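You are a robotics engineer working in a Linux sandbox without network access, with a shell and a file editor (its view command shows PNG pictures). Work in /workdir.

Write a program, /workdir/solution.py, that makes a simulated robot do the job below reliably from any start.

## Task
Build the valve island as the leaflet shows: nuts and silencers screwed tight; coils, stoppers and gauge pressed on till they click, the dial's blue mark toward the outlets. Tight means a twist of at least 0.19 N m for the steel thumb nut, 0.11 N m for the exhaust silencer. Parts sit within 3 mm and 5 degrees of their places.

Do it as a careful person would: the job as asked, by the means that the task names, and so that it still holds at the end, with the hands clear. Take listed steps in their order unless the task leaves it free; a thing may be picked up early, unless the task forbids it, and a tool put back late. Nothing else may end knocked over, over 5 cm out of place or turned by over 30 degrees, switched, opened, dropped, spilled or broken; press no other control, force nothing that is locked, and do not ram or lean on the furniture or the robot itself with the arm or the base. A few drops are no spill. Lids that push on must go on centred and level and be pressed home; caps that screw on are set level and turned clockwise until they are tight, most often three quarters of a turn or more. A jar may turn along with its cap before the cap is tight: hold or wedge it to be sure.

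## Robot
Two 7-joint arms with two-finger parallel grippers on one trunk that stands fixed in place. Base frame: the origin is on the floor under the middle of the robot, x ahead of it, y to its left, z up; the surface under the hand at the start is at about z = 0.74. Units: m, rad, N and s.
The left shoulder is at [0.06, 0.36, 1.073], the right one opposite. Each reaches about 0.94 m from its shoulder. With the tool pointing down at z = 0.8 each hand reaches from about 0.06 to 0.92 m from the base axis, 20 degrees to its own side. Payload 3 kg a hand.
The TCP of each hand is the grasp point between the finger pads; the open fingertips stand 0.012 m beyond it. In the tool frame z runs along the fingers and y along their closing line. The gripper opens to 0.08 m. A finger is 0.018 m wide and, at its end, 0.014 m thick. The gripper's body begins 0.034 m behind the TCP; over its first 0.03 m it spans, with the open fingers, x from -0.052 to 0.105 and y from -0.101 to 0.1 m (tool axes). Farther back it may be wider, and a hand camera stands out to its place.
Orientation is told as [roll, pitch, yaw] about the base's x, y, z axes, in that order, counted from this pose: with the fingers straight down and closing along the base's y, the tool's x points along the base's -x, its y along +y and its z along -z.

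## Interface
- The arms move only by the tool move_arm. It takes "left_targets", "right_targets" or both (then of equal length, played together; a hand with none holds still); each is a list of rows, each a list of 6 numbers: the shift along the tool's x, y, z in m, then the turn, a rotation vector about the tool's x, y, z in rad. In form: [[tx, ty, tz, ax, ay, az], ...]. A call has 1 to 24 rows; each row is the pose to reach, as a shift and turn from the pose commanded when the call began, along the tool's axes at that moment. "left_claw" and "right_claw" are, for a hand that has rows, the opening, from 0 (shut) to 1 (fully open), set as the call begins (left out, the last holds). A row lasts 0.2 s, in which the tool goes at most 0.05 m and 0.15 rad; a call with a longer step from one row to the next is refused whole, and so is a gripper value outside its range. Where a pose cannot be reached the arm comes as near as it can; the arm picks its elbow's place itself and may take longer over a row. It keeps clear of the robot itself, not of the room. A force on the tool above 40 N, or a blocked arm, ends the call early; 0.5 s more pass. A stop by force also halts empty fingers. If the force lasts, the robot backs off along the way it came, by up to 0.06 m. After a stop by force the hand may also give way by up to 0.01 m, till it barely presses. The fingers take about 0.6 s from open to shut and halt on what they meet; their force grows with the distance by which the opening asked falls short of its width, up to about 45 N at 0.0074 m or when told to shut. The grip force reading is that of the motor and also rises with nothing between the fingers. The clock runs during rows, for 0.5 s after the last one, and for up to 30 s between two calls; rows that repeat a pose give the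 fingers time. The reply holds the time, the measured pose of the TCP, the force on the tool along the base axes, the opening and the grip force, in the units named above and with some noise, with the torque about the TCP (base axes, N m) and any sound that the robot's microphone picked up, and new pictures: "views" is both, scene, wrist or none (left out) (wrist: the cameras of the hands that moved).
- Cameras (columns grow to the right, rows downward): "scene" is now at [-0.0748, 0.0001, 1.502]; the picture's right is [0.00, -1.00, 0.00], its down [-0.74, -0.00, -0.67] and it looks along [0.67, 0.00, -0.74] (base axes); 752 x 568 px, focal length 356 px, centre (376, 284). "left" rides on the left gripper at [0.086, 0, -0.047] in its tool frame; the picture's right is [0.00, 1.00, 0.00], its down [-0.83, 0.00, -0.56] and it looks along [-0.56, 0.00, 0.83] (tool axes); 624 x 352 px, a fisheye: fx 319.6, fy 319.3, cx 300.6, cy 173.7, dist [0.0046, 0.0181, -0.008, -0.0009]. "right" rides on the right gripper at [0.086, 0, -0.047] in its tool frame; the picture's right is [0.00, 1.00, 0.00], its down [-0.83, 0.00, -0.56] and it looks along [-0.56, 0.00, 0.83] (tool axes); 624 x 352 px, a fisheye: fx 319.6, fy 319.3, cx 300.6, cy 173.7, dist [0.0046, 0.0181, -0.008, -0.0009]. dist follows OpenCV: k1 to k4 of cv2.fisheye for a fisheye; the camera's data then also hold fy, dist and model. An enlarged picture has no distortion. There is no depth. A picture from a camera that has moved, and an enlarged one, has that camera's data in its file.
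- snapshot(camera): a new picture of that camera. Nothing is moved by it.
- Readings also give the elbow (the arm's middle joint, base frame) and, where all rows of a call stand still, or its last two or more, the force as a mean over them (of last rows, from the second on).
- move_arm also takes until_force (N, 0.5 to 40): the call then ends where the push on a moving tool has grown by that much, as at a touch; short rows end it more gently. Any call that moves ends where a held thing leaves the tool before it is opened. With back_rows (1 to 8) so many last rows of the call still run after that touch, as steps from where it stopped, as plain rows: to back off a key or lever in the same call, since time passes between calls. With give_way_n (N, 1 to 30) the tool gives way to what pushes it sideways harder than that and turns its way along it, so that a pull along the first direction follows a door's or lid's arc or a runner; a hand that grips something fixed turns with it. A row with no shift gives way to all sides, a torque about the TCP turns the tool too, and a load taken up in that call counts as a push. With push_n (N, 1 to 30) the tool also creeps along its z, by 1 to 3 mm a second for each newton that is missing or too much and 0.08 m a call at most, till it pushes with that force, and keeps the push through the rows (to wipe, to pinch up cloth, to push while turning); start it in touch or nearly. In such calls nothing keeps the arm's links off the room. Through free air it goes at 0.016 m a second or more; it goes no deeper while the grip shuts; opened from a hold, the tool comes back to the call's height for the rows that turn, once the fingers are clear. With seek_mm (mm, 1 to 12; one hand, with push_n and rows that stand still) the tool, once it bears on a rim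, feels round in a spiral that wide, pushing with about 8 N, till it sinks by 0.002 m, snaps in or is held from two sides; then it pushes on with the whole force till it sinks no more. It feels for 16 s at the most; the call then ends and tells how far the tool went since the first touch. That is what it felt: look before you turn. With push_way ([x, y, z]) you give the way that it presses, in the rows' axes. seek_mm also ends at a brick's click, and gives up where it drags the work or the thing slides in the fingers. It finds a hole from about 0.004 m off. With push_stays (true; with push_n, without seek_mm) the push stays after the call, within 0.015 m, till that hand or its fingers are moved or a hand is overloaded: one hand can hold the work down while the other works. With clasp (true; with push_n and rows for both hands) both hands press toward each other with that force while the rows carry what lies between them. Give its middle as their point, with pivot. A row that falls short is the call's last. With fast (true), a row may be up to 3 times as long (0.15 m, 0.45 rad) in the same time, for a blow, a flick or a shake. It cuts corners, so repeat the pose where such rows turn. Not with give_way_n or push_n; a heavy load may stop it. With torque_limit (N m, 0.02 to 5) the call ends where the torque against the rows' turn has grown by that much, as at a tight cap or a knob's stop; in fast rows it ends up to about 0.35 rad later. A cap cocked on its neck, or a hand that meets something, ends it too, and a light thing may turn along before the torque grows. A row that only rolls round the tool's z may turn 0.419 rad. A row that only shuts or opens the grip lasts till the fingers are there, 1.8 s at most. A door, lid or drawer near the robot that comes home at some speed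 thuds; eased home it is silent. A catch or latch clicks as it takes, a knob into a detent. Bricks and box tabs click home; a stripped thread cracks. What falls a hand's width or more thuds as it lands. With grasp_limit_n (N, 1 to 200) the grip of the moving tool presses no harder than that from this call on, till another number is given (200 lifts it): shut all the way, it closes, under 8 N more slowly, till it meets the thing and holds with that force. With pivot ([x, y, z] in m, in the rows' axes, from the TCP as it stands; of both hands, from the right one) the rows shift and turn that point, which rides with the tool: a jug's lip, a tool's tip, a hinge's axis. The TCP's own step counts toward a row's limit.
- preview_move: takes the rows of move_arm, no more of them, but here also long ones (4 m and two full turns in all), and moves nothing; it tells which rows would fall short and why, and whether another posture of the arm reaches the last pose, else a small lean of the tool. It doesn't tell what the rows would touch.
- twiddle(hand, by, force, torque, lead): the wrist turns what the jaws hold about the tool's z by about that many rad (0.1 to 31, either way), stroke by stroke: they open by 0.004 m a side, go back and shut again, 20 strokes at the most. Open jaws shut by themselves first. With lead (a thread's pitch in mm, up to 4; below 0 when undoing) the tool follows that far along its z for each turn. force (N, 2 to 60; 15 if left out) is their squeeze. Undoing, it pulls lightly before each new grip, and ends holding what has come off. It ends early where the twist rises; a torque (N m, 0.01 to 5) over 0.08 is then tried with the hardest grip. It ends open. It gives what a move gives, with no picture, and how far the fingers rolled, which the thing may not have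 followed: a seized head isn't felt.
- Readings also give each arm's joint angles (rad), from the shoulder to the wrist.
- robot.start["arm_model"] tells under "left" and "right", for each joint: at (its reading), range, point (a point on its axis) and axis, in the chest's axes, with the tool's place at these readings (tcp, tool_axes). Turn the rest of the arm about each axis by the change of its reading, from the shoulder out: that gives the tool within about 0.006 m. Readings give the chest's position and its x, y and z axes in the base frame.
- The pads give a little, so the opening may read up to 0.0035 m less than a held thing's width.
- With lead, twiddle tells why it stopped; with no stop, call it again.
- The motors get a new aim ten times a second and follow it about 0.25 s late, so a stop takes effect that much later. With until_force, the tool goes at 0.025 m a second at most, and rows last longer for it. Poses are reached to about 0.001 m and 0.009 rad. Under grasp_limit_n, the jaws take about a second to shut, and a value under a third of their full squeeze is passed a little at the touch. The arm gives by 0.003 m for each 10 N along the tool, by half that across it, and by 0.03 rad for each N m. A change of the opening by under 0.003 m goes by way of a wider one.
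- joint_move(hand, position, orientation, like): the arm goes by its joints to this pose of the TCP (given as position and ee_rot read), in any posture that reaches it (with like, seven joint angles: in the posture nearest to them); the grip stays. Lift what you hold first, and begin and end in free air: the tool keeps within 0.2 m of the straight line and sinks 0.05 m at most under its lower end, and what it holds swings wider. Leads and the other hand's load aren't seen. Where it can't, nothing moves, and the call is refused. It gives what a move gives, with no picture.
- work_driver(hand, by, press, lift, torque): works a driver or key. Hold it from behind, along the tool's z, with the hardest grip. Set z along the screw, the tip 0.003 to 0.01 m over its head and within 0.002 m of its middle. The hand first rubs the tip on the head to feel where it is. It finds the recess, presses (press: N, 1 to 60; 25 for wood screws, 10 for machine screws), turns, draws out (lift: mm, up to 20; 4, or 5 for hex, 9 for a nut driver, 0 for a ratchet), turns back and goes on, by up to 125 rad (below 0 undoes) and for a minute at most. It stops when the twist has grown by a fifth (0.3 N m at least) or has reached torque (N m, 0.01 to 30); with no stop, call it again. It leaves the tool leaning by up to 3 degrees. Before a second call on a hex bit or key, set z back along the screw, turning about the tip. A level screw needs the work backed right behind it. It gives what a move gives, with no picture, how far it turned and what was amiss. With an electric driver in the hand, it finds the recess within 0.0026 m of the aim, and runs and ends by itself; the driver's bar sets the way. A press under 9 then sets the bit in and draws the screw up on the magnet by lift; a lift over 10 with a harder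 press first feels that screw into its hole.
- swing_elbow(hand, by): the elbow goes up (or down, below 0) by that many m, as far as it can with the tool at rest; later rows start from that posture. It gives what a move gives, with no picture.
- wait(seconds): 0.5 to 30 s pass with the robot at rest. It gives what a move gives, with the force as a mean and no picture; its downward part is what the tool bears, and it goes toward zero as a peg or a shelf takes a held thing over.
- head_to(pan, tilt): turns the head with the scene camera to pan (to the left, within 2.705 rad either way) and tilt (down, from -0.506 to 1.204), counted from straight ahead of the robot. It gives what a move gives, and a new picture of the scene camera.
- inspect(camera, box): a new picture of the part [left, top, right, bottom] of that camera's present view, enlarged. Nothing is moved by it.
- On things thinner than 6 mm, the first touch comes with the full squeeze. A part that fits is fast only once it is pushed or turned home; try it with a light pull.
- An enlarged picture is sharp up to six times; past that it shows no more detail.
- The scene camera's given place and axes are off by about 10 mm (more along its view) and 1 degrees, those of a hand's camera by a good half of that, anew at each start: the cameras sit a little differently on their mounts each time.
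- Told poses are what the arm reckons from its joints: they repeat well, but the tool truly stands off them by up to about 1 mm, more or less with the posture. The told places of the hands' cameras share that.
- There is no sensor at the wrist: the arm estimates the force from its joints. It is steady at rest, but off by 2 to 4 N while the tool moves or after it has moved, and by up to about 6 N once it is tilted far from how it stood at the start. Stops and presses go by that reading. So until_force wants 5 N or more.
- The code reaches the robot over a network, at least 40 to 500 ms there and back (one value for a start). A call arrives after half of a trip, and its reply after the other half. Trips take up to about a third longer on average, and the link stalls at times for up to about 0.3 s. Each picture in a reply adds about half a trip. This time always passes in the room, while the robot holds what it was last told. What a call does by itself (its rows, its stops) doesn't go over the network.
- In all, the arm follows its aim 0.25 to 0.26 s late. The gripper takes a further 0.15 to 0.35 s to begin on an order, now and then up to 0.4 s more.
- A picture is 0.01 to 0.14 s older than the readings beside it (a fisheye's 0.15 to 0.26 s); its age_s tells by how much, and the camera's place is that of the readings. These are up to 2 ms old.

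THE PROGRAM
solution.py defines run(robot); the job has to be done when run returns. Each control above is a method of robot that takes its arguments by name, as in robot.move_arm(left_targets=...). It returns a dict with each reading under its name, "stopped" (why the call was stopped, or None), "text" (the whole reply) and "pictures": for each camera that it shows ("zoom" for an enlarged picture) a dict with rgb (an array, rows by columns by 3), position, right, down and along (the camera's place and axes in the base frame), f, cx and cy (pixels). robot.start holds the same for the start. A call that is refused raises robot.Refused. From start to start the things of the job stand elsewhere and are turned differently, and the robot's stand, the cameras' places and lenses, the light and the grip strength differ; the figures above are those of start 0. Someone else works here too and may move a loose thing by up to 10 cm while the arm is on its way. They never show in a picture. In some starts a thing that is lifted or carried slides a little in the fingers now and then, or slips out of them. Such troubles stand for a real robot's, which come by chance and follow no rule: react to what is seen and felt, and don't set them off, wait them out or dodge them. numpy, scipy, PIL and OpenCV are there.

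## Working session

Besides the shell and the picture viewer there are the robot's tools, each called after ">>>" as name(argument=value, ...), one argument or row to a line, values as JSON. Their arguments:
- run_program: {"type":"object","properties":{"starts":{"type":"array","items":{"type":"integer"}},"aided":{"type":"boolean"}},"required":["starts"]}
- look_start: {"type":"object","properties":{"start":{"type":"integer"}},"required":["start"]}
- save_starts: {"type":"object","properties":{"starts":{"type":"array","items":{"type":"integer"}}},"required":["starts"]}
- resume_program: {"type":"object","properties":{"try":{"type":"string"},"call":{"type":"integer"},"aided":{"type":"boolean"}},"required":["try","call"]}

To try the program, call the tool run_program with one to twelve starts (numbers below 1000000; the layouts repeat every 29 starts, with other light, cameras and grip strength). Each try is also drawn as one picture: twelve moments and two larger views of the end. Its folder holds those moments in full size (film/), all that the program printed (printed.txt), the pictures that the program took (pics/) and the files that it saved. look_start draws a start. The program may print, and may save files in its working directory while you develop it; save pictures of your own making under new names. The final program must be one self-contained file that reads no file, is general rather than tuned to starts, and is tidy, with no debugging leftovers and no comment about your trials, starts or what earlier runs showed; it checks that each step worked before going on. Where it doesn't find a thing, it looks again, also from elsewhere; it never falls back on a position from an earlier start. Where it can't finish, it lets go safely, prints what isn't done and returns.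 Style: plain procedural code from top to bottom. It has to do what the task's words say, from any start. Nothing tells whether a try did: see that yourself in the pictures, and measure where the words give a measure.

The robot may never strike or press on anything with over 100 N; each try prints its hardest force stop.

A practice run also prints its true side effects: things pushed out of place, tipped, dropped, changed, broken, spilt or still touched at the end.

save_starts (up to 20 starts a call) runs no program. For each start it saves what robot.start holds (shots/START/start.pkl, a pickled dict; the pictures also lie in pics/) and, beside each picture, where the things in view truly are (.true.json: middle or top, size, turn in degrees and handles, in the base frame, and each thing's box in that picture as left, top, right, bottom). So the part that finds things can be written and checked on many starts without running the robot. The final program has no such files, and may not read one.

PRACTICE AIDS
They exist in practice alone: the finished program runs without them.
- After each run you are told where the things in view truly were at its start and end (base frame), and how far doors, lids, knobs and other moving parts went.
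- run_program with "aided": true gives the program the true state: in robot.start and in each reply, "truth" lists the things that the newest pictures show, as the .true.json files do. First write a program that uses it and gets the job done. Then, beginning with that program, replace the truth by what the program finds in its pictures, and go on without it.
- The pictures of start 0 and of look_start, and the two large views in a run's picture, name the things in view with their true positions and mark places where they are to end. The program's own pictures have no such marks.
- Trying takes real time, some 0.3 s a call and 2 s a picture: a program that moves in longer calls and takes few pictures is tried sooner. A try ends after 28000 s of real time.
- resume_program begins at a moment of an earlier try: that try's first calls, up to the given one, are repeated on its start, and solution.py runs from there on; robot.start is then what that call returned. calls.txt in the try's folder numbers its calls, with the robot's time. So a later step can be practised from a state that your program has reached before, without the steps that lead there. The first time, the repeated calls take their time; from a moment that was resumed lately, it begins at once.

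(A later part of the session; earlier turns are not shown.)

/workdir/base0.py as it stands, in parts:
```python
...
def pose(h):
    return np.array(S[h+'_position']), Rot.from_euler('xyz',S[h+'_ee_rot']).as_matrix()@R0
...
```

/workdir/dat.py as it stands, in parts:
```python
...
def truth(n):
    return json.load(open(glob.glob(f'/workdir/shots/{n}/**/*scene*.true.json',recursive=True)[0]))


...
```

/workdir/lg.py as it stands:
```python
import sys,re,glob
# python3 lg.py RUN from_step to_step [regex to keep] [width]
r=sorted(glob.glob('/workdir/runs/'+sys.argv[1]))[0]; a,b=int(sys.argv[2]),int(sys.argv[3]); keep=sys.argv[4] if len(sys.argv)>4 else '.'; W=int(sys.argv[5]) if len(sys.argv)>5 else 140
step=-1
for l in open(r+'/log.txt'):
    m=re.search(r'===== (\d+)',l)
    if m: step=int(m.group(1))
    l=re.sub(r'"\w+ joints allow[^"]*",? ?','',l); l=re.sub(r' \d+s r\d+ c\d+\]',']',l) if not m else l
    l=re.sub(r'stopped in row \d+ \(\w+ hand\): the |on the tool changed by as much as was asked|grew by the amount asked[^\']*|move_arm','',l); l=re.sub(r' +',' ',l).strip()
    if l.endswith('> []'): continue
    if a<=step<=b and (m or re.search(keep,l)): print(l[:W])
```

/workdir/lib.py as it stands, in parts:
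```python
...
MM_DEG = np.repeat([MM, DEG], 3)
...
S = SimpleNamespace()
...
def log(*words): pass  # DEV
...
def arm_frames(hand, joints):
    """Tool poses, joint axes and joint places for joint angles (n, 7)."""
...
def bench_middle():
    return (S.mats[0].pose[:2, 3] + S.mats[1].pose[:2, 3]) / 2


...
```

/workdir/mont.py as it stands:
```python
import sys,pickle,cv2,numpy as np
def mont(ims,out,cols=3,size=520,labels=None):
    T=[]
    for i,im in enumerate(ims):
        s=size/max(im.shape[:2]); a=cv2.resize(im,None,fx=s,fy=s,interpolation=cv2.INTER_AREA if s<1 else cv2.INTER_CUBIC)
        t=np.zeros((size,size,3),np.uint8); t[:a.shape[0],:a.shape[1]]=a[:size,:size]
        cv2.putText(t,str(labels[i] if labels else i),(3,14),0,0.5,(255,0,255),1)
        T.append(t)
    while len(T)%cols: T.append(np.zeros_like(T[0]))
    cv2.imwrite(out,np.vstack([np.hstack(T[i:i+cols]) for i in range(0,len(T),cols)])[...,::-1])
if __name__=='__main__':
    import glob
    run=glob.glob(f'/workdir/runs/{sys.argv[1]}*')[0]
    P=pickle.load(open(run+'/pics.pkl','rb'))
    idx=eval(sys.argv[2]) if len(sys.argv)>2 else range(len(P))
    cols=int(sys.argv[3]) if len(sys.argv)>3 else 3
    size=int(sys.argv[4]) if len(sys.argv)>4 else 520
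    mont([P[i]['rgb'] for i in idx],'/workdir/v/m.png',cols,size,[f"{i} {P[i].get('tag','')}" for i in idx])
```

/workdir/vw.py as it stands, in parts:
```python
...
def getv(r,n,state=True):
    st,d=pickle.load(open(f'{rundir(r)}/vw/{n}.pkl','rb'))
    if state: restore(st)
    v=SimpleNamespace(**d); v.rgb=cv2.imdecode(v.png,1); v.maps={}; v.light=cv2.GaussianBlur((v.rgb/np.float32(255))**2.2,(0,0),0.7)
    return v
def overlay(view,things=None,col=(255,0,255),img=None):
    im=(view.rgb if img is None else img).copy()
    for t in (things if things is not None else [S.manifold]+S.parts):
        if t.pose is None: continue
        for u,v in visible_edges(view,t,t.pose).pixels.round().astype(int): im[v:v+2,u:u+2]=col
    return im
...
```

View /workdir/v/m.png

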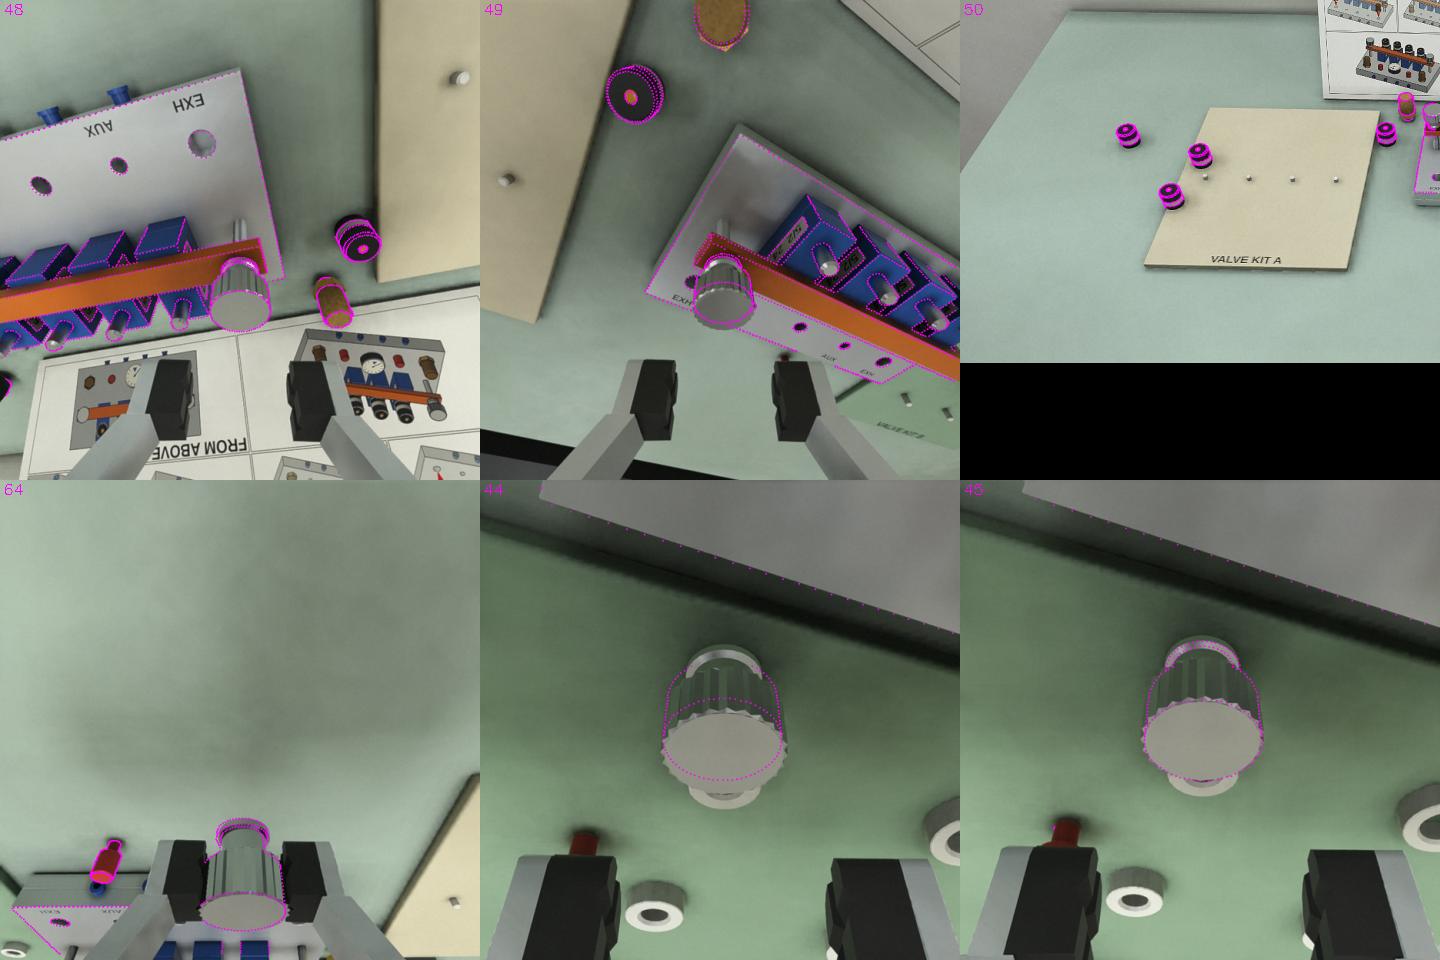

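```bash
cd /workdir; for r in 014_start0 014_start5 014_start8 014_start10 014_start19; do echo $r; python3 - $r <<'E'
import re,sys,numpy as np
L=open(f'/workdir/runs/{sys.argv[1]}/log.txt').read().split('\n')
out={};prev=None;first=True
for l in L:
    m=re.search(r'locate (\w+)',l)
    if m: prev=m.group(1)
    m=re.search(r'change \[(.*)\]',l)
    if m:
        z=float(m.group(1).split()[2])
        if first: out.setdefault(prev,[]).append(round(z,1))
        first=False
    if ' plan ' in l or 'TROUBLE' in l: first=True
print(out)
E
done; python3 - <<'E'
import sys; sys.path.insert(0,'/workdir')
from vw import *
for r in ('014_start0','014_start5','014_start8','014_start10','014_start19'):
    v=getv(r,40); print(r,{k:(m/MM_DEG).round(1).tolist() for k,m in S.mount.items()}, S.manifold.pose[2,3].round(4), [round(m.pose[2,3],4) for m in S.mats])
E
```

```text
014_start0
{'valve': [0.1, -0.6, -0.7, -0.1], 'bar': [4.3, 3.9, 1.3], 'nut': [4.3, 3.8, 3.8, 4.2, 4.1, 4.3, 4.1, 4.0]}
014_start5
{'valve': [0.5, 0.4, 0.3, -0.1, 0.5], 'bar': [0.4], 'nut': [4.7, 4.8], 'silencer': [-3.9, -0.9], 'coil': [1.5, 1.0, 1.0, 1.0], 'stopper': [-3.3, -0.6, -3.0], 'gauge': [-1.7, -1.0, -1.0]}
014_start8
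{'valve': [-0.0, -0.5, -0.2, 0.7, -1.0], 'bar': [3.0, 3.1], 'nut': [4.0, 1.4], 'silencer': [-2.2]}
014_start10
{'coil': [0.7, 0.7, 0.3, 1.2, 0.6, 0.7], 'valve': [-0.7, -0.7, 0.1, 0.3, 0.9, 0.5, 1.1, 1.0], 'bar': [0.5], 'nut': [4.8, 4.3], 'silencer': [-2.3, -1.7], 'stopper': [-3.2, -3.0, -3.0], 'gauge': [-1.2]}
014_start19
{'coil': [0.2], 'valve': [-0.3, 0.2, 0.8, 2.0, -0.9], 'bar': [0.6], 'nut': [4.5, 4.5, 4.6], 'silencer': [-2.7, 17.8, 12.7]}
014_start0 {'scene': [-4.1, -15.8, -0.3, 0.0, 0.2, -0.8], 'right': [-8.5, -2.0, 4.0, -0.1, 0.3, 0.3], 'left': [-1.7, -7.3, 1.8, -0.0, 0.3, -0.6]} 0.7659 [np.float64(0.74), np.float64(0.74)]
014_start5 {'scene': [-0.0, 7.7, -6.3, 0.4, -0.4, -0.2], 'right': [-1.5, 1.4, 6.4, 0.7, 0.2, -0.4], 'left': [0.5, 4.5, 1.3, 0.1, -0.2, -0.7]} 0.7652 [np.float64(0.74), np.float64(0.74)]
014_start8 {'scene': [0.7, 3.0, -12.1, -0.5, -0.1, -0.0], 'right': [-0.0, -4.2, 4.1, 0.2, 0.1, 0.0], 'left': [-6.5, 2.9, -8.3, 0.4, -0.3, 0.2]} 0.7662 [np.float64(0.74), np.float64(0.74)]
014_start10 {'scene': [-7.5, -6.7, -5.5, 0.2, -0.0, 0.5], 'right': [-8.0, 3.5, -5.8, 0.2, 0.1, 1.0], 'left': [-5.4, 7.3, 1.4, 0.3, -0.2, 0.2]} 0.7656 [np.float64(0.74), np.float64(0.74)]
014_start19 {'scene': [-2.2, 0.1, -16.7, 0.0, -0.0, 0.3], 'right': [-0.5, -0.7, -11.8, 0.4, 0.0, -0.7], 'left': [-1.1, -2.9, 9.7, -0.3, -0.0, -0.5]} 0.7658 [np.float64(0.74), np.float64(0.74)]
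```

```bash
cd /workdir; python3 lg.py 014_start19 -1 99 "TROUBLE|plan |stopped|force|left the|heard" 170 | grep -v "torque" | grep -v "\['force \|> \[(\[" | head -70
```

```text
[36 v17] plan coil right stage 10.96 [0.8108, -0.0294, 0.7519] [ 0. 0. -17.8 -18.19 -6.77 -138.16]
[44 v18] > ['stops so far: 1, the hardest at 55 N', 'force on the tool passed its limit at 55 N (the readings are from after the stop); the commanded pose is now the meas
[44 v18] TROUBLE the right hand was stopped on its way (force on the tool passed its limit at 55 N (the readings are from after the stop); the commanded pose is now the m
[50 v21 127s r289 c90] ===== 0 valve [-60. 0. 0.]
[54 v23] plan valve left fit 0.77 [0.7601, 0.2116, 0.7712] [ 0. 0. -22. 0. -0. 0.]
[63 v24] > ['stops so far: 1, the hardest at 55 N', 'force ', ([-0.7, 0.0, 0.4], -0.19, 26.0)]
[66 v25 185s r355 c98] ===== 1 valve [-20. 0. 0.]
[72 v27] plan valve right fit 0.65 [0.4906, 0.0286, 0.7636] [ 0. 0. -22. -0. -0. -180.]
[81 v28] > ['stops so far: 1, the hardest at 55 N', 'force ', ([0.1, 0.3, -0.5], 0.14, 26.5)]
[84 v29 224s r414 c106] ===== 2 valve [20. 0. 0.]
[89 v31] plan valve left fit 2.06 [0.7683, 0.3576, 0.7625] [ 0. 0. -24.2 0. -10. 0. ]
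[98 v32] > ['stops so far: 1, the hardest at 55 N', 'force ', ([0.4, 0.3, -1.3], 0.07, 25.7)]
[101 v33 258s r466 c112] ===== 3 valve [60. 0. 0.]
[105 v35] plan valve left stage 13.62 [0.918, 0.1645, 0.7626] [ -3.81 12.77 -42.8 -55.75 -8.76 -153.16]
[116 v36] > ['stops so far: 1, the hardest at 55 N', 'force ', ([-2.4, 0.8, -1.4], -0.04, 25.8)]
[125 v38] plan valve right fit 0.71 [0.427, 0.0357, 0.7626] [ 0. 0. -22. -0. -0. -180.]
[134 v39] > ['stops so far: 1, the hardest at 55 N', 'force ', ([0.3, -1.7, -0.3], 0.07, 26.1)]
[137 v40 337s r575 c129] ===== 4 bar [ 0. -14. 30.]
[142 v42] plan bar left fit 2.49 [0.5644, 0.2405, 0.7509] [ 0. 0. -16.2 -0. -0. -180. ]
[151 v43] > ['stops so far: 1, the hardest at 55 N', 'force ', ([-0.4, 0.5, 2.0], 0.08, 25.9)]
[154 v44 369s r619 c136] ===== 5 nut [-102. -14. 38.]
[161 v47] plan nut right fit 0.5 [0.5263, -0.2315, 0.7521] [ 0. 0. -20.4 0. -0. 5.54]
[170 v48] > ['stops so far: 1, the hardest at 55 N', 'force ', ([0.1, -0.9, 0.9], 0.16, 26.2)]
[237 v59] TROUBLE the nut does not come tight
[270 v66 607s r953 c186] ===== 6 nut [102. -14. 38.]
[278 v69] plan nut right fit 0.5 [0.5477, -0.0709, 0.7519] [ 0. 0. -20.4 0. -0. -10.39]
[282 v69] > ['stops so far: 1, the hardest at 55 N', 'held thing left the tool; the commanded pose is now the measured one']
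[282 v69] TROUBLE the right hand was stopped on its way (held thing left the tool; the commanded pose is now the measured one)
[294 v75] plan nut right fit 0.47 [0.5481, -0.0728, 0.7514] [ 0. 0. -20.4 0. -0. 59.87]
[303 v76] > ['stops so far: 1, the hardest at 55 N', 'force ', ([-0.8, -0.8, -0.5], 0.21, 25.2)]
[405 v79 1048s r1741 c224] ===== 7 nut [-102. -14. 38.]
[432 v81 1111s r1877 c227] ===== 8 nut [102. -14. 38.]
[452 v83 1147s r1935 c229] ===== 9 silencer [-95. -66. -9.]
[456 v85] plan silencer right fit 0.42 [0.6198, -0.4445, 0.769] [ 0. 0. -31.6 -0. -0. 179.84]
[465 v86] > ['stops so far: 1, the hardest at 55 N', 'force ', ([2.1, -1.3, 0.1], 0.15, 26.6)]
[542 v91 1314s r2203 c240] ===== 10 silencer [ 95. -66. -9.]
[553 v97] TROUBLE no hand finds room to take the silencer
[568 v106] TROUBLE no hand finds room to take the silencer
[580 v114] TROUBLE no hand finds room to take a silencer
[594 v123] TROUBLE no hand finds room to take a silencer
[608 v132] TROUBLE no hand finds room to take a silencer
[622 v141] TROUBLE no hand finds room to take a silencer
[636 v150] TROUBLE no hand finds room to take a silencer
[647 v158] TROUBLE no hand finds room to take a silencer
```

```bash
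cd /workdir; grep "^\[\(3[6-9]\|4[0-9]\|54[3-9]\|55[0-3]\) " runs/014_start19/log.txt | cut -c1-200 | grep -v "slid?"| head -40; python3 vw.py 014_start19 "[15,16,17,21,93,96]" 3 480
```

```text
[36 v17 108s r226 c62] locate coil [0.8109, -0.0296, 0.7526] 0:0.69/0.65/1.77 2:0.69/0.74/1.74 180:0.27/0.43/0.77 91:0.18/0.12/0.39
[36 v17 108s r226 c62] change [ 0.2   0.17  0.65 -0.   -0.    0.  ]
[36 v17 108s r226 c62] plan coil right stage 10.96 [0.8108, -0.0294, 0.7519] [   0.      0.    -17.8   -18.19   -6.77 -138.16]
[38 v17 113s r230 c62]    > move_arm [([-0.1, 0.0, 0.9], 0.04, 0.1)]
[39 v17 114s r231 c62] shut coil 0.0236
[42 v18 119s r243 c63] hold 0.46 0.65 [ 0.43 -0.93 -1.13 -0.01  0.36  0.  ]
[43 v18 122s r246 c63] off goal [ -3.22  -0.16 -10.43   0.23  -0.27  -0.2 ]
[44 v18 122s r248 c63]    > move_arm ['stops so far: 1, the hardest at 55 N', 'stopped in row 2 (right hand): the force on the tool passed its limit at 55 N (the readings are from after the stop); the
[44 v18 122s r248 c63] TROUBLE the right hand was stopped on its way (stopped in row 2 (right hand): the force on the tool passed its limit at 55 N (the readings are from after the stop); the commande
[45 v18 124s r249 c63]    > move_arm ['stops so far: 1, the hardest at 55 N']
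[46 v18 125s r250 c63]    > move_arm ['stops so far: 1, the hardest at 55 N']
[47 v18 127s r252 c63]    > move_arm ['stops so far: 1, the hardest at 55 N']
[543 v91 1319s r2207 c241]    > move_arm ['stops so far: 1, the hardest at 55 N']
[547 v94 1325s r2217 c243]    > move_arm ['stops so far: 1, the hardest at 55 N']
[549 v95 1329s r2222 c244]    > move_arm ['stops so far: 1, the hardest at 55 N']
[551 v96 1337s r2232 c247]    > move_arm ['stops so far: 1, the hardest at 55 N']
[552 v96 1340s r2235 c248]    > move_arm ['stops so far: 1, the hardest at 55 N']
[553 v97 1340s r2238 c249] locate silencer [0.7673, -0.1801, 0.7595] 95:0.85/0.94/1.94 48:0.55/0.34/0.98 0:0.59/0.25/0.80 180:0.20/0.20/0.30
[553 v97 1340s r2238 c249] change [ -2.48 -23.2   17.78 -48.22 -31.46 -48.22]
[553 v97 1340s r2239 c250] TROUBLE no hand finds room to take the silencer
```

View /workdir/v/m.png

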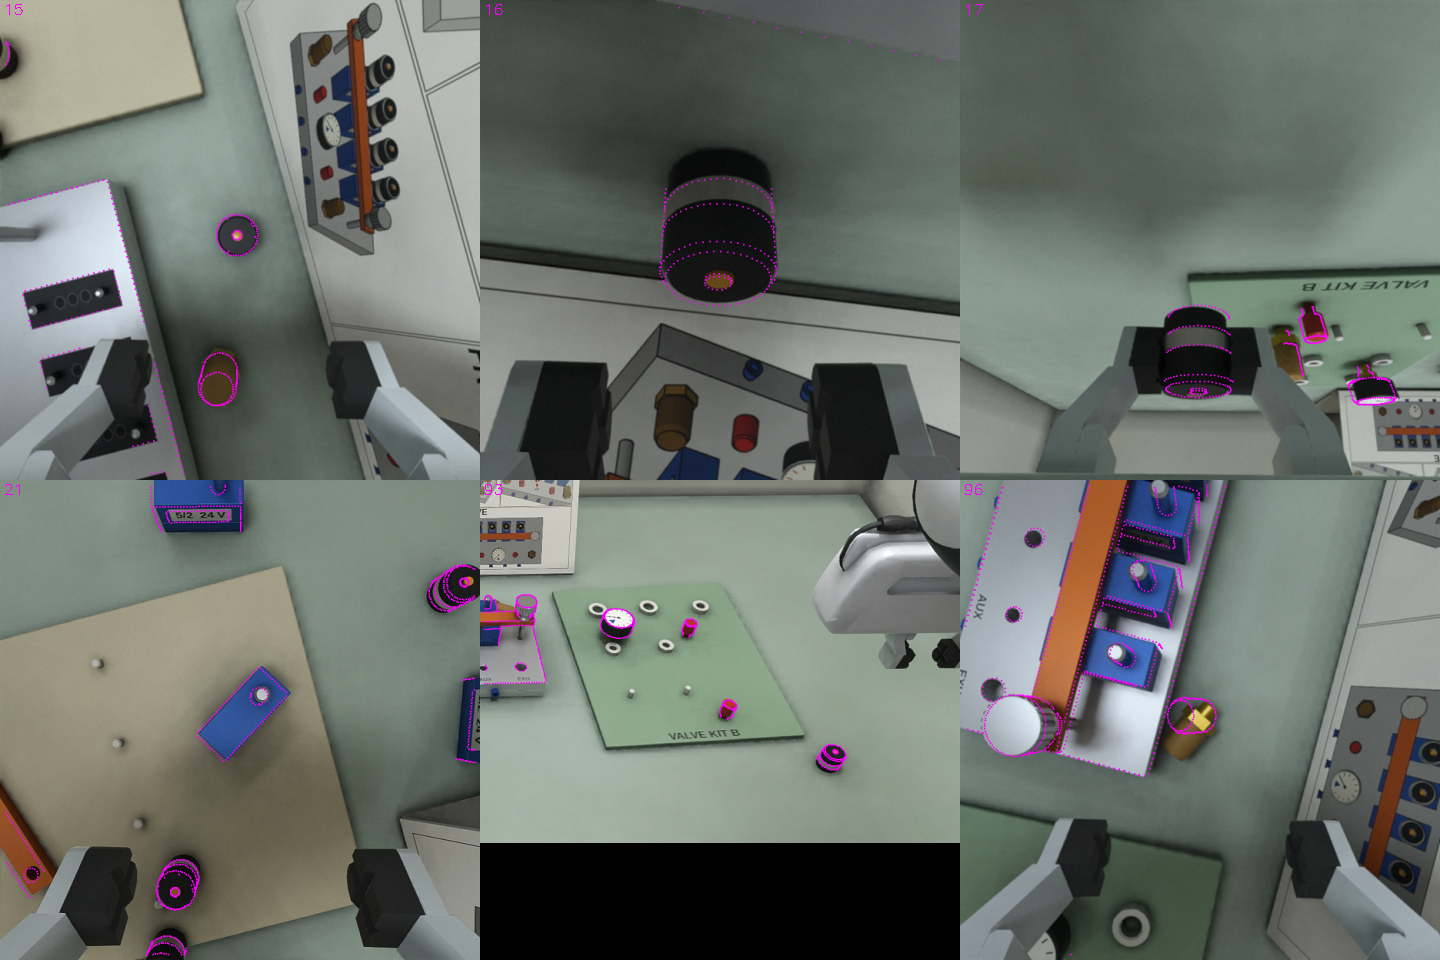

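```bash
cd /workdir; cat > t25.py <<'E'
from vw import *
def T(v): return v.truth['things'] if isinstance(v.truth,dict) else v.truth
last=None
for n in range(10,97):
    v=getv('014_start19',n)
    s=[(t['centre'],t.get('tilt')) for t in T(v) if 'silencer' in t['name'] and t['centre'][0]>.74]
    if s and s!=last: print(n,v.camera,s); last=s
v=getv('014_start19',17); print(S.joints['right'],S.tool['right'].round(3),bench_middle())
tool,axes,places=arm_frames('right',S.joints['right'][None]); print(places[0].round(3))
print([(t['name'],t['centre']) for t in T(v)])
E
python3 t25.py; grep -n "blocked\|TROUBLE\|plan " runs/014_start5/log.txt | cut -c1-210
```

```text
10 right [([0.779, -0.105, 0.76], 0)]
16 right [([0.766, -0.188, 0.751], 91)]
[-0.89  0.3   0.41  2.67 -0.39 -0.03 -0.12] [[-0.96  0.01  0.26  0.49]
 [ 0.01  1.   -0.   -0.52]
 [-0.26  0.   -0.96  0.82]
 [ 0.    0.    0.    1.  ]] [ 0.67 -0.11]
[[ 0.06 -0.36  1.07]
 [ 0.06 -0.36  1.07]
 [ 0.12 -0.43  1.38]
 [ 0.19 -0.47  1.35]
 [ 0.35 -0.51  1.  ]
 [ 0.35 -0.51  1.  ]
 [ 0.46 -0.52  0.92]]
[('valve manifold', [0.678, -0.1, 0.778]), ('solenoid valve', [0.768, 0.357, 0.763]), ('solenoid valve', [0.918, 0.166, 0.763]), ('solenoid valve', [0.49, 0.029, 0.763]), ('solenoid valve', [0.76, 0.212, 0.771]), ('clamp bar', [0.564, 0.241, 0.752]), ('valve coil', [0.67, 0.07, 0.76]), ('valve coil', [0.692, 0.117, 0.76]), ('valve coil', [0.918, 0.257, 0.752]), ('valve coil', [0.485, -0.518, 0.814]), ('steel thumb nut', [0.547, -0.07, 0.752]), ('exhaust silencer', [0.619, -0.443, 0.768]), ('blanking stopper', [0.715, -0.427, 0.761]), ('steel thumb nut', [0.526, -0.231, 0.752]), ('exhaust silencer', [0.766, -0.188, 0.751]), ('blanking stopper', [0.574, -0.434, 0.761])]
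6:[35 v17 97s r193 c51] plan valve left fit 0.7 [0.5592, 0.5519, 0.763] [  0.   0. -22.   0.  -0.   0.]
10:[40 v17 108s r204 c51] TROUBLE the left hand was stopped on its way (stopped in row 9 (left hand): the held thing left the tool; the commanded pose is now the measured one)
16:[50 v22 146s r264 c80] plan valve left fit 0.59 [0.7871, 0.4165, 0.7701] [   0.    0.  -22.   -0.   -0. -180.]
36:[66 v26 177s r312 c87] plan valve left fit 0.51 [0.7882, 0.5134, 0.7624] [   0.    0.  -22.   -0.   -0. -180.]
58:[83 v30 208s r364 c95] plan valve left fit 0.91 [0.4266, 0.3045, 0.7625] [   0.    0.  -22.   -0.   -0. -180.]
80:[100 v34 237s r409 c100] plan valve left fit 0.98 [0.5712, 0.5093, 0.7662] [  0.   0. -22.   0.  -0.   0.]
101:[117 v38 271s r462 c105] plan bar left fit 2.16 [0.5773, 0.333, 0.7512] [  0.    0.  -16.2   0.   -0.    0. ]
126:[137 v43 306s r512 c114] plan nut left fit 0.47 [0.7661, 0.1719, 0.7509] [  0.    0.  -20.4   0.   -0.   14.3]
195:[210 v55 434s r695 c128] TROUBLE the nut does not come tight
237:[260 v67 552s r863 c163] plan nut left fit 0.74 [0.7698, 0.0307, 0.7507] [   0.      0.    -20.4     0.     -0.   -100.62]
378:[389 v78 880s r1413 c181] plan silencer right fit 0.73 [0.7437, -0.1522, 0.7689] [  0.    0.  -31.6   0.   -0.  119.7]
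462:[492 v87 1088s r1684 c195] plan silencer right fit 1.0 [0.8269, -0.2212, 0.7608] [  0.     0.   -31.6    0.    -0.   115.84]
588:[649 v99 1386s r2165 c210] TROUBLE the silencer does not come tight
663:[757 v112 1572s r2432 c237] TROUBLE the silencer does not come tight
686:[789 v119 1642s r2520 c260] plan coil left fit 0.9 [0.6821, 0.5894, 0.751] [   0.      0.    -15.6     0.     -0.   -131.12]
709:[807 v123 1675s r2560 c267] plan coil left fit 1.39 [0.6838, 0.4112, 0.7597] [   0.      0.    -22.2    -0.     -0.   -124.52]
731:[825 v127 1708s r2604 c274] plan coil left fit 1.15 [0.6755, 0.3027, 0.7597] [  0.     0.   -22.2    0.    -0.   -11.09]
752:[842 v131 1741s r2642 c281] plan coil left fit 1.19 [0.7775, 0.1127, 0.7511] [   0.      0.    -22.2    -0.     -0.   -165.65]
777:[862 v136 1781s r2687 c292] plan stopper left fit 2.25 [0.8106, 0.0272, 0.7515] [  0.59   3.96 -25.     7.11  -8.25  81.32]
798:[880 v140 1816s r2725 c301] plan stopper right stage 15.08 [0.6209, -0.3572, 0.7479] [ -2.11   9.26 -20.6   40.16  50.33 -69.57]
805:[893 v141 1849s r2751 c303]    > move_arm ['the right forearm leant on something, up to 35 N', 'stops so far: 1', 'stopped in row 7 (right hand): the arm was blocked; the commanded pose is now the measured 
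806:[893 v141 1849s r2751 c303] TROUBLE the right hand was stopped on its way (stopped in row 7 (right hand): the arm was blocked; the commanded pose is now the measured one)
807:[894 v141 1851s r2753 c303]    > move_arm ['the right forearm leant on something, up to 34 N', 'stops so far: 2', 'stopped in row 2 (right hand): the arm was blocked (forearm on something outside); the comm
808:[894 v141 1851s r2753 c303] TROUBLE the right hand was stopped on its way (stopped in row 2 (right hand): the arm was blocked (forearm on something outside); the commanded pose is now the measured one)
820:[904 v147 1870s r2781 c314] plan stopper left fit 1.18 [0.5433, 0.3523, 0.7604] [  0.     0.   -25.     0.    -0.   -78.67]
852:[922 v151 1907s r2822 c322] plan gauge right fit 1.82 [0.531, -0.2165, 0.7674] [  0.     0.   -28.6    0.    -0.    90.79]
860:[928 v152 1919s r2834 c322] TROUBLE the manifold is not where it was seen before
878:[943 v158 1947s r2868 c332] plan gauge right fit 1.8 [0.4597, -0.1237, 0.7594] [  0.     0.   -28.6    0.    -0.    90.21]
884:[947 v158 1955s r2873 c332] TROUBLE the right hand was stopped on its way (stopped in row 5 (right hand): the held thing left the tool; the commanded pose is now the measured one)
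895:[957 v163 1974s r2896 c341] plan gauge right fit 1.72 [0.4594, -0.1241, 0.7591] [  0.     0.   -28.6    0.    -0.    84.72]
```

```bash
cd /workdir; python3 - <<'E'
from vw import *
ims=[];lab=[]
for r,ns in (('014_start19',[11,20]),('014_start5',[140,143])):
    for n in ns:
        v=getv(r,n); ims.append(v.rgb); lab.append(f'{r[4:]} {n} {v.camera}')
v=getv('014_start5',140); print(S.joints['right'],S.tool['right'].round(3),bench_middle())
tool,axes,places=arm_frames('right',S.joints['right'][None]); print(places[0].round(3))
mont(ims,'/workdir/v/m.png',2,700,lab)
E
sed -n 798,812p runs/014_start5/log.txt | cut -c1-200
```

```text
[ 1.23  1.23 -0.56  1.02 -1.6   0.01 -0.92] [[ 0.39  0.62  0.68  0.54]
 [ 0.31 -0.78  0.54  0.35]
 [ 0.87  0.   -0.5   0.83]
 [ 0.    0.    0.    1.  ]] [0.66 0.1 ]
[[ 0.06 -0.36  1.07]
 [ 0.06 -0.36  1.07]
 [ 0.16 -0.08  1.18]
 [ 0.21 -0.07  1.11]
 [ 0.46  0.2   0.98]
 [ 0.46  0.2   0.98]
 [ 0.47  0.29  0.88]]
[880 v140 1816s r2725 c301] plan stopper right stage 15.08 [0.6209, -0.3572, 0.7479] [ -2.11   9.26 -20.6   40.16  50.33 -69.57]
[882 v140 1822s r2728 c301]    > move_arm [([-1.2, -1.1, -2.2], -0.21, 0.0)]
[883 v140 1823s r2728 c301] shut stopper 0.0138
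[887 v141 1834s r2741 c302]   slid? 0.47 0.64 [ 1.54  0.82 -0.29  0.01  0.78  0.01]
[887 v141 1834s r2741 c302]   slid? 0.64 0.51 [ -8.25   0.34   7.84   0.   -12.81   0.01]
[887 v141 1834s r2741 c302] hold 0.64 0.72 [ 1.54  0.82 -0.29  0.01  0.78  0.01]
[889 v141 1838s r2744 c302]    > move_arm ['stopped in row 5 (right hand): the force on the tool changed by as much as was asked', ([-0.3, -2.2, -2.2], -0.22, 41.0)]
[893 v141 1849s r2751 c303]    > move_arm ['the right forearm leant on something, up to 35 N', 'stops so far: 1', 'stopped in row 7 (right hand): the arm was blocked; the commanded pose is now the mea
[893 v141 1849s r2751 c303] TROUBLE the right hand was stopped on its way (stopped in row 7 (right hand): the arm was blocked; the commanded pose is now the measured one)
[894 v141 1851s r2753 c303]    > move_arm ['the right forearm leant on something, up to 34 N', 'stops so far: 2', 'stopped in row 2 (right hand): the arm was blocked (forearm on something outside); th
[894 v141 1851s r2753 c303] TROUBLE the right hand was stopped on its way (stopped in row 2 (right hand): the arm was blocked (forearm on something outside); the commanded pose is now the measured one
[895 v141 1853s r2754 c303]    > move_arm ['stops so far: 2']
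[898 v144 1853s r2757 c304] manifold scene 0.89 [-0.64 -0.46 -0.   -0.    0.   -0.11]
[899 v144 1862s r2767 c310]    > move_arm ['stops so far: 2']
[900 v145 1862s r2769 c310] locate stopper [0.5434, 0.3523, 0.7607] 0:0.93/0.62/1.72 3:0.88/0.62/1.60 180:0.96/0.52/1.48 92:0.25/0.28/0.75
```

View /workdir/v/m.png

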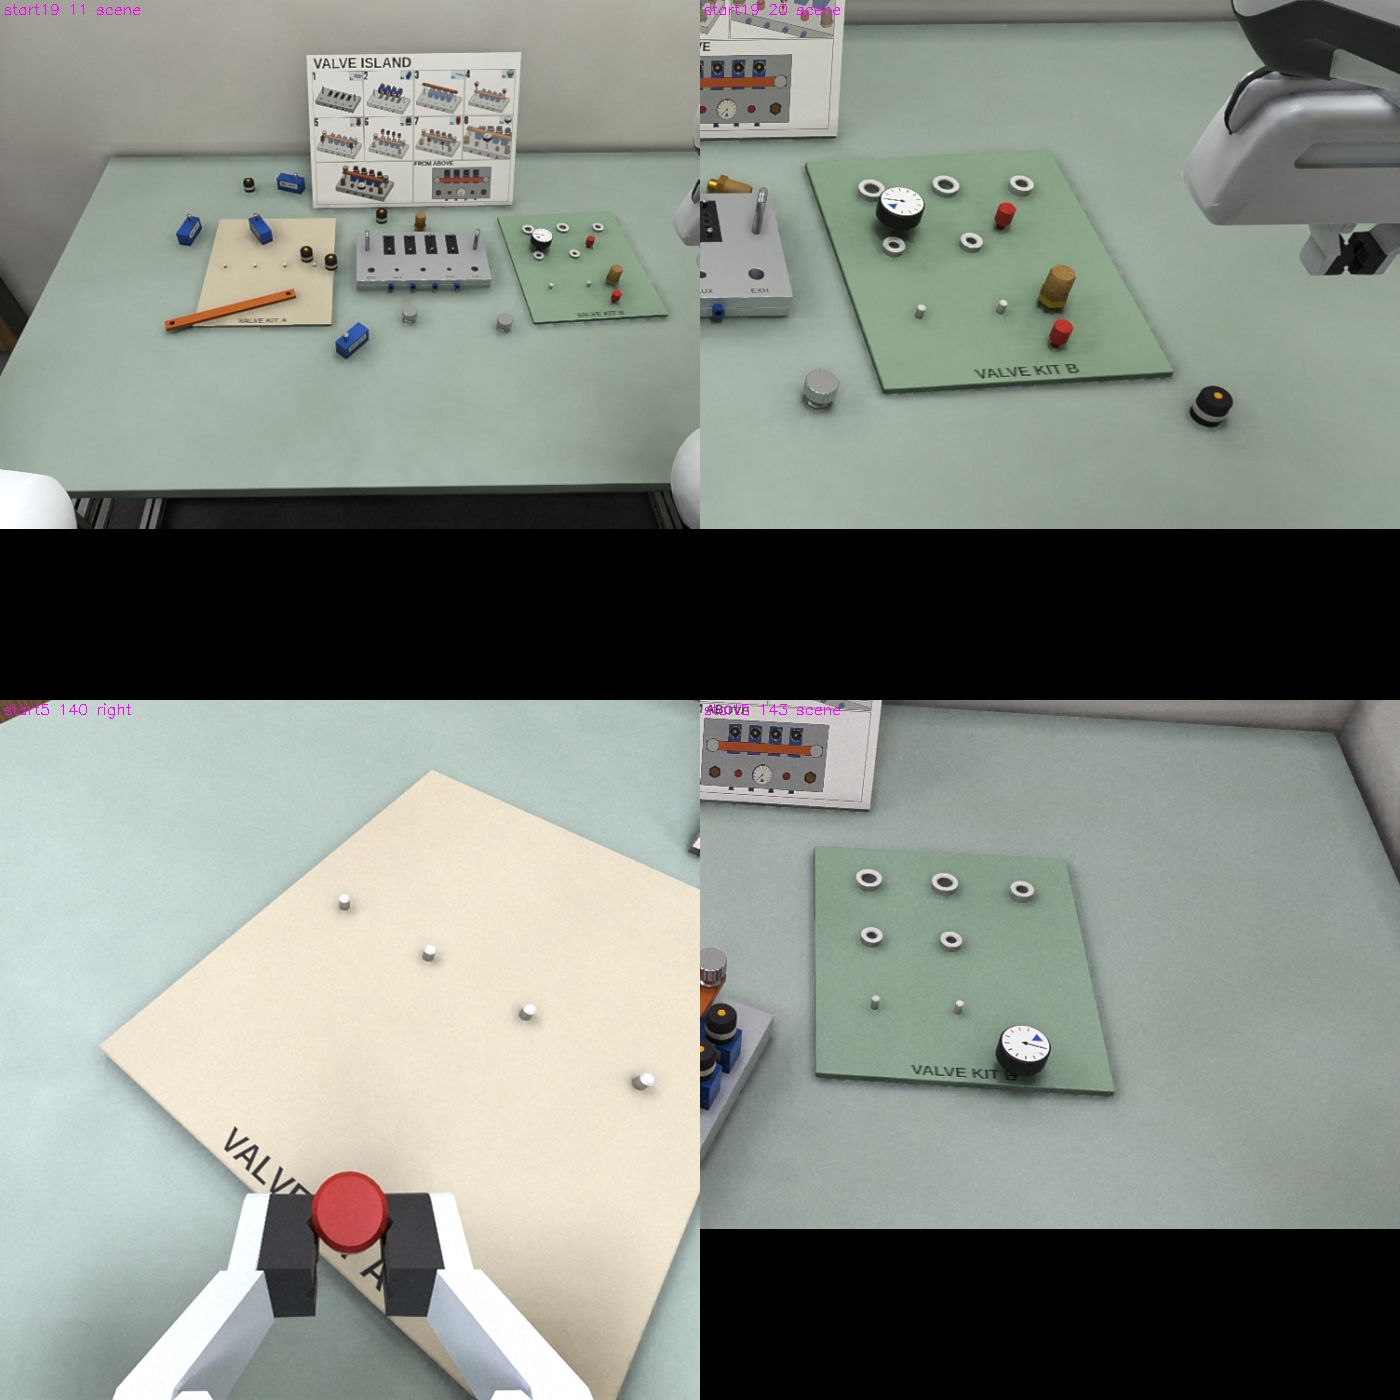

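```bash
cd /workdir
grep "^\[\(92[2-9]\|93[0-9]\) " runs/014_start5/log.txt | cut -c1-170 | grep -v "slid?\|stops so far: 2'\]$"| head -20; echo; python3 lg.py 014_start8 4 4 "TROUBLE|plan |locate|change" 150; echo; python3 lg.py 014_start10 -1 99 "TROUBLE|plan |pop" 130 | grep -v "====="
```

```text
[922 v151 1907s r2822 c322] locate gauge [0.5313, -0.2182, 0.7678] 0:0.72/0.61/1.69 1:0.74/0.68/1.68
[922 v151 1907s r2822 c322] change [ 1.59  0.59  0.43 -0.   -0.    0.8 ]
[922 v151 1907s r2822 c322] plan gauge right fit 1.82 [0.531, -0.2165, 0.7674] [  0.     0.   -28.6    0.    -0.    90.79]
[924 v151 1912s r2825 c322]    > move_arm ['stops so far: 2', ([-1.2, -3.2, -0.6], -0.08, 0.1)]
[925 v151 1913s r2827 c322] shut gauge 0.0391
[928 v152 1919s r2834 c322] manifold right 0.46 [-1.36  0.32 -0.43 -0.09  0.09  0.53]
[928 v152 1919s r2834 c322] TROUBLE the manifold is not where it was seen before
[931 v153 1924s r2842 c324] hold 0.85 0.75 [ 0.83 -0.42  0.3   0.01 -0.34 -0.61]
[933 v153 1928s r2846 c324]    > move_arm ['stops so far: 2', 'stopped in row 4 (right hand): the force on the tool changed by as much as was asked', ([-2.4, -4.2, -0.1],
[939 v156 1934s r2853 c325] manifold scene 0.88 [-0.61 -0.03 -0.   -0.    0.   -0.01]

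[117 v34 284s r515 c111] ===== 4 bar [ 0. -14. 30.]
[120 v35] locate bar [0.5291, 0.2357, 0.752] 7:0.76/0.92/1.92 0:0.70/0.67/1.71
[120 v35] change [-4.49 -0.24 3.04 3.37 -4.36 -1.95]
[122 v36] locate bar [0.5344, 0.2355, 0.749] 5:0.81/0.88/1.88 0:0.79/0.64/1.70
[122 v36] change [18.42 -0.93 -1.34 -5.74 0.14 -0.07]
[124 v37] locate bar [0.516, 0.233, 0.7489] 5:0.81/0.76/1.76 0:0.80/0.63/1.69
[124 v37] change [-18.73 0.46 0.91 3.21 0.13 0.09]
[126 v38] locate bar [0.5346, 0.2357, 0.7492] 4:0.84/0.84/1.84 0:0.79/0.50/1.52
[126 v38] change [ 4. 0.26 -1.6 -1.41 -0.19 -0.13]
[128 v39] locate bar [0.5305, 0.2357, 0.7507] 8:0.83/0.87/1.87 0:0.80/0.68/1.70
[128 v39] change [ 1.2 -1.24 1.1 -5.23 -0.52 0.09]
[128 v39] plan bar left fit 2.6 [0.5295, 0.2354, 0.7495] [ 0. 0. -16.2 0. -0. 0. ]
[130 v39] TROUBLE the left hand met something on its way to the bar
[138 v43] locate bar [0.5307, 0.2349, 0.752] 6:0.75/0.89/1.88 0:0.75/0.74/1.86
[138 v43] change [ 1.26 -2.33 3.13 1.9 -0.21 -0.01]
[140 v44] locate bar [0.5301, 0.232, 0.7489] 5:0.83/0.91/1.91 0:0.83/0.60/1.66
[140 v44] change [-0.88 -0.49 -1.38 -4.35 -0.18 0.02]
[140 v44] plan bar left fit 3.69 [0.5308, 0.2325, 0.7504] [ -40. -0. -14. -0. -0. -180.]

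[36 v17] plan coil left stage 11.12 [0.8541, 0.0608, 0.7531] [ 0. 0. -17.8 -2.64 19.88 14.96]
[52 v20] plan valve right fit 1.73 [0.5191, 0.1582, 0.7629] [ 0. 0. -22. -0. -0. -180.]
[69 v24] plan valve left fit 4.82 [0.8297, 0.2714, 0.7705] [ -4. -0. -26.4 31.26 0. -177.27]
[88 v28] plan valve left stage 11.12 [0.9204, 0.2037, 0.7632] [ 0. 0. -17.6 -27.41 27.41 86.94]
[105 v31] plan valve right fit 0.94 [0.4537, 0.0954, 0.7632] [ 0. 0. -22. -0. -0. -180.]
[122 v35] plan valve left stage 20.1 [0.7296, 0.0841, 0.7509] [ -9.5 0. -19.8 0. 95. 0. ]
[146 v41] TROUBLE the pictures of the valve do not agree
[160 v48] plan valve right stage 13.31 [0.453, 0.0346, 0.752] [ -8. 0. -28.6 0. 60. 0. ]
[176 v51] plan valve right fit 0.55 [0.4915, -0.0538, 0.7628] [ 0. 0. -22. -0. -0. -180.]
[193 v55] plan bar left fit 4.8 [0.6418, 0.2337, 0.7515] [ 40. 0. -16.2 0. -0. 0. ]
[213 v60] plan nut right fit 1.56 [0.8009, -0.5127, 0.7518] [ 0. 0. -22.6 -0. -0. -136.65]
[268 v67] plan nut right fit 0.51 [0.827, -0.2434, 0.7607] [ 0. 0. -22.6 0. -0. 10.32]
[482 v85] plan silencer right fit 0.48 [0.8254, -0.2947, 0.7689] [ 0. 0. -31.6 0. -0. 137.02]
[626 v97] plan silencer right fit 0.42 [0.6686, -0.4036, 0.77] [ 0. 0. -31.6 0. -0. -65.5]
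[780 v109] TROUBLE the silencer does not come tight
[874 v122] plan coil left fit 1.75 [0.6667, 0.3975, 0.7529] [ 0. 0. -17.8 7.06 8.28 -80.7 ]
[893 v126] plan coil right fit 1.38 [0.5315, 0.0322, 0.7525] [ 0. 0. -22.2 0. -0. 136.66]
[911 v130] plan coil left fit 3.81 [0.7898, 0.3689, 0.7548] [ 0. 0. -24.4 -6.86 -19.21 -38.9 ]
[929 v134] plan coil left stage 10.61 [0.5993, 0.33, 0.7606] [ 0. 0. -15.6 0. -0. -153.02]
[945 v137] plan coil right fit 1.25 [0.4648, 0.0179, 0.7531] [ 0. 0. -22.2 0. -0. 98.88]
[962 v141] plan stopper right fit 1.21 [0.5411, -0.1698, 0.7538] [ 0. 0. -25. 0. -0. 33.99]
[968 v142] TROUBLE as the stopper sits in the fingers, the hand has no room to put it down
[984 v148] plan stopper right fit 1.19 [0.5551, -0.4704, 0.7531] [ 0. 0. -25. -0. -0. 150.7]
[1002 v152] plan stopper right fit 1.21 [0.6846, -0.2207, 0.7612] [ 0. 0. -25. 0. -0. 107.97]
[1019 v156] plan gauge right fit 1.23 [0.6234, -0.3468, 0.7675] [ 0. 0. -28.6 0. -0. 86.68]
```

```bash
cd /workdir; python3 - <<'E'
from vw import *
ims=[];lab=[]
for r,ns in (('014_start8',[35,38]),('014_start5',[151]),('014_start10',[37,39,141])):
    for n in ns:
        v=getv(r,n); ims.append(overlay(v)); lab.append(f'{r[4:]} {n} {v.camera}')
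mont(ims,'/workdir/v/m.png',3,480,lab)
v=getv('014_start8',35); T=v.truth['things'] if isinstance(v.truth,dict) else v.truth
print([t for t in T if 'bar' in t['name']]); print([m.pose[:3,3] for m in S.mats])
E
grep "^\[1\(3[0-9]\|4[0-6]\) " runs/014_start10/log.txt | grep "locate\|change" | cut -c1-150
```

```text
[{'name': 'clamp bar', 'centre': [0.531, 0.236, 0.752], 'size': [0.228, 0.018, 0.008], 'yaw': -171.0, 'tilt': 4, 'foot_top_z': [0.74, 0.764]}]
[array([0.67, 0.19, 0.74]), array([ 0.66, -0.38,  0.74])]
[130 v36 370s r584 c130]    > move_arm ['stopped in row 4 (left hand): the force on the tool changed by as much as was asked', ([0.7, 0.0, 0.4], -0.06
[135 v37 386s r604 c136] locate valve [0.4528, 0.0315, 0.7516] 92:0.93/0.71/1.71 91:0.86/0.68/1.64 18:0.40/0.40/0.86 18:0.36/0.39/0.80
[135 v37 386s r604 c136] change [-3.17  1.19  0.45 -5.94 -2.04  2.74]
[138 v38 403s r627 c144] locate valve [0.4525, 0.0354, 0.7531] 92:0.87/0.57/1.57 92:0.77/0.54/1.47 16:0.35/0.38/0.78 165:0.25/0.52/0.76
[138 v38 403s r627 c144] change [-0.17  0.12 -3.41  1.33  0.    2.04]
[138 v38 403s r628 c145] locate coil [0.5314, 0.0325, 0.7526] 0:0.75/0.73/1.85 1:0.68/0.68/1.59 180:0.64/0.68/1.51 70:0.40/0.22/0.84
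[140 v39 412s r642 c152] locate valve [0.4512, 0.033, 0.7547] 90:0.94/0.78/1.78 89:0.84/0.68/1.59 32:0.54/0.31/0.93 32:0.52/0.31/0.90
[140 v39 412s r642 c152] change [-3.25  0.41  2.46 -5.72 -2.96 -6.88]
[143 v40 429s r661 c159] locate valve [0.4522, 0.032, 0.7518] 91:0.96/0.79/1.79 93:0.85/0.71/1.58 40:0.44/0.21/0.75 41:0.43/0.21/0.74
[143 v40 429s r662 c159] change [-2.54  0.31  0.56  1.98 -1.33 -1.27]
[143 v40 429s r662 c160] locate coil [0.5306, 0.0296, 0.7524] 0:0.72/0.75/1.87 0:0.70/0.73/1.72 180:0.53/0.68/1.38 72:0.37/0.26/0.86
[146 v41 446s r683 c168] locate valve [0.4534, 0.0344, 0.7527] 89:0.96/0.81/1.81 88:0.84/0.67/1.54 0:0.35/0.41/0.79 15:0.36/0.38/0.74
[146 v41 446s r684 c168] change [ 1.69 -0.62 -1.22  0.81  1.07 -0.23]
```

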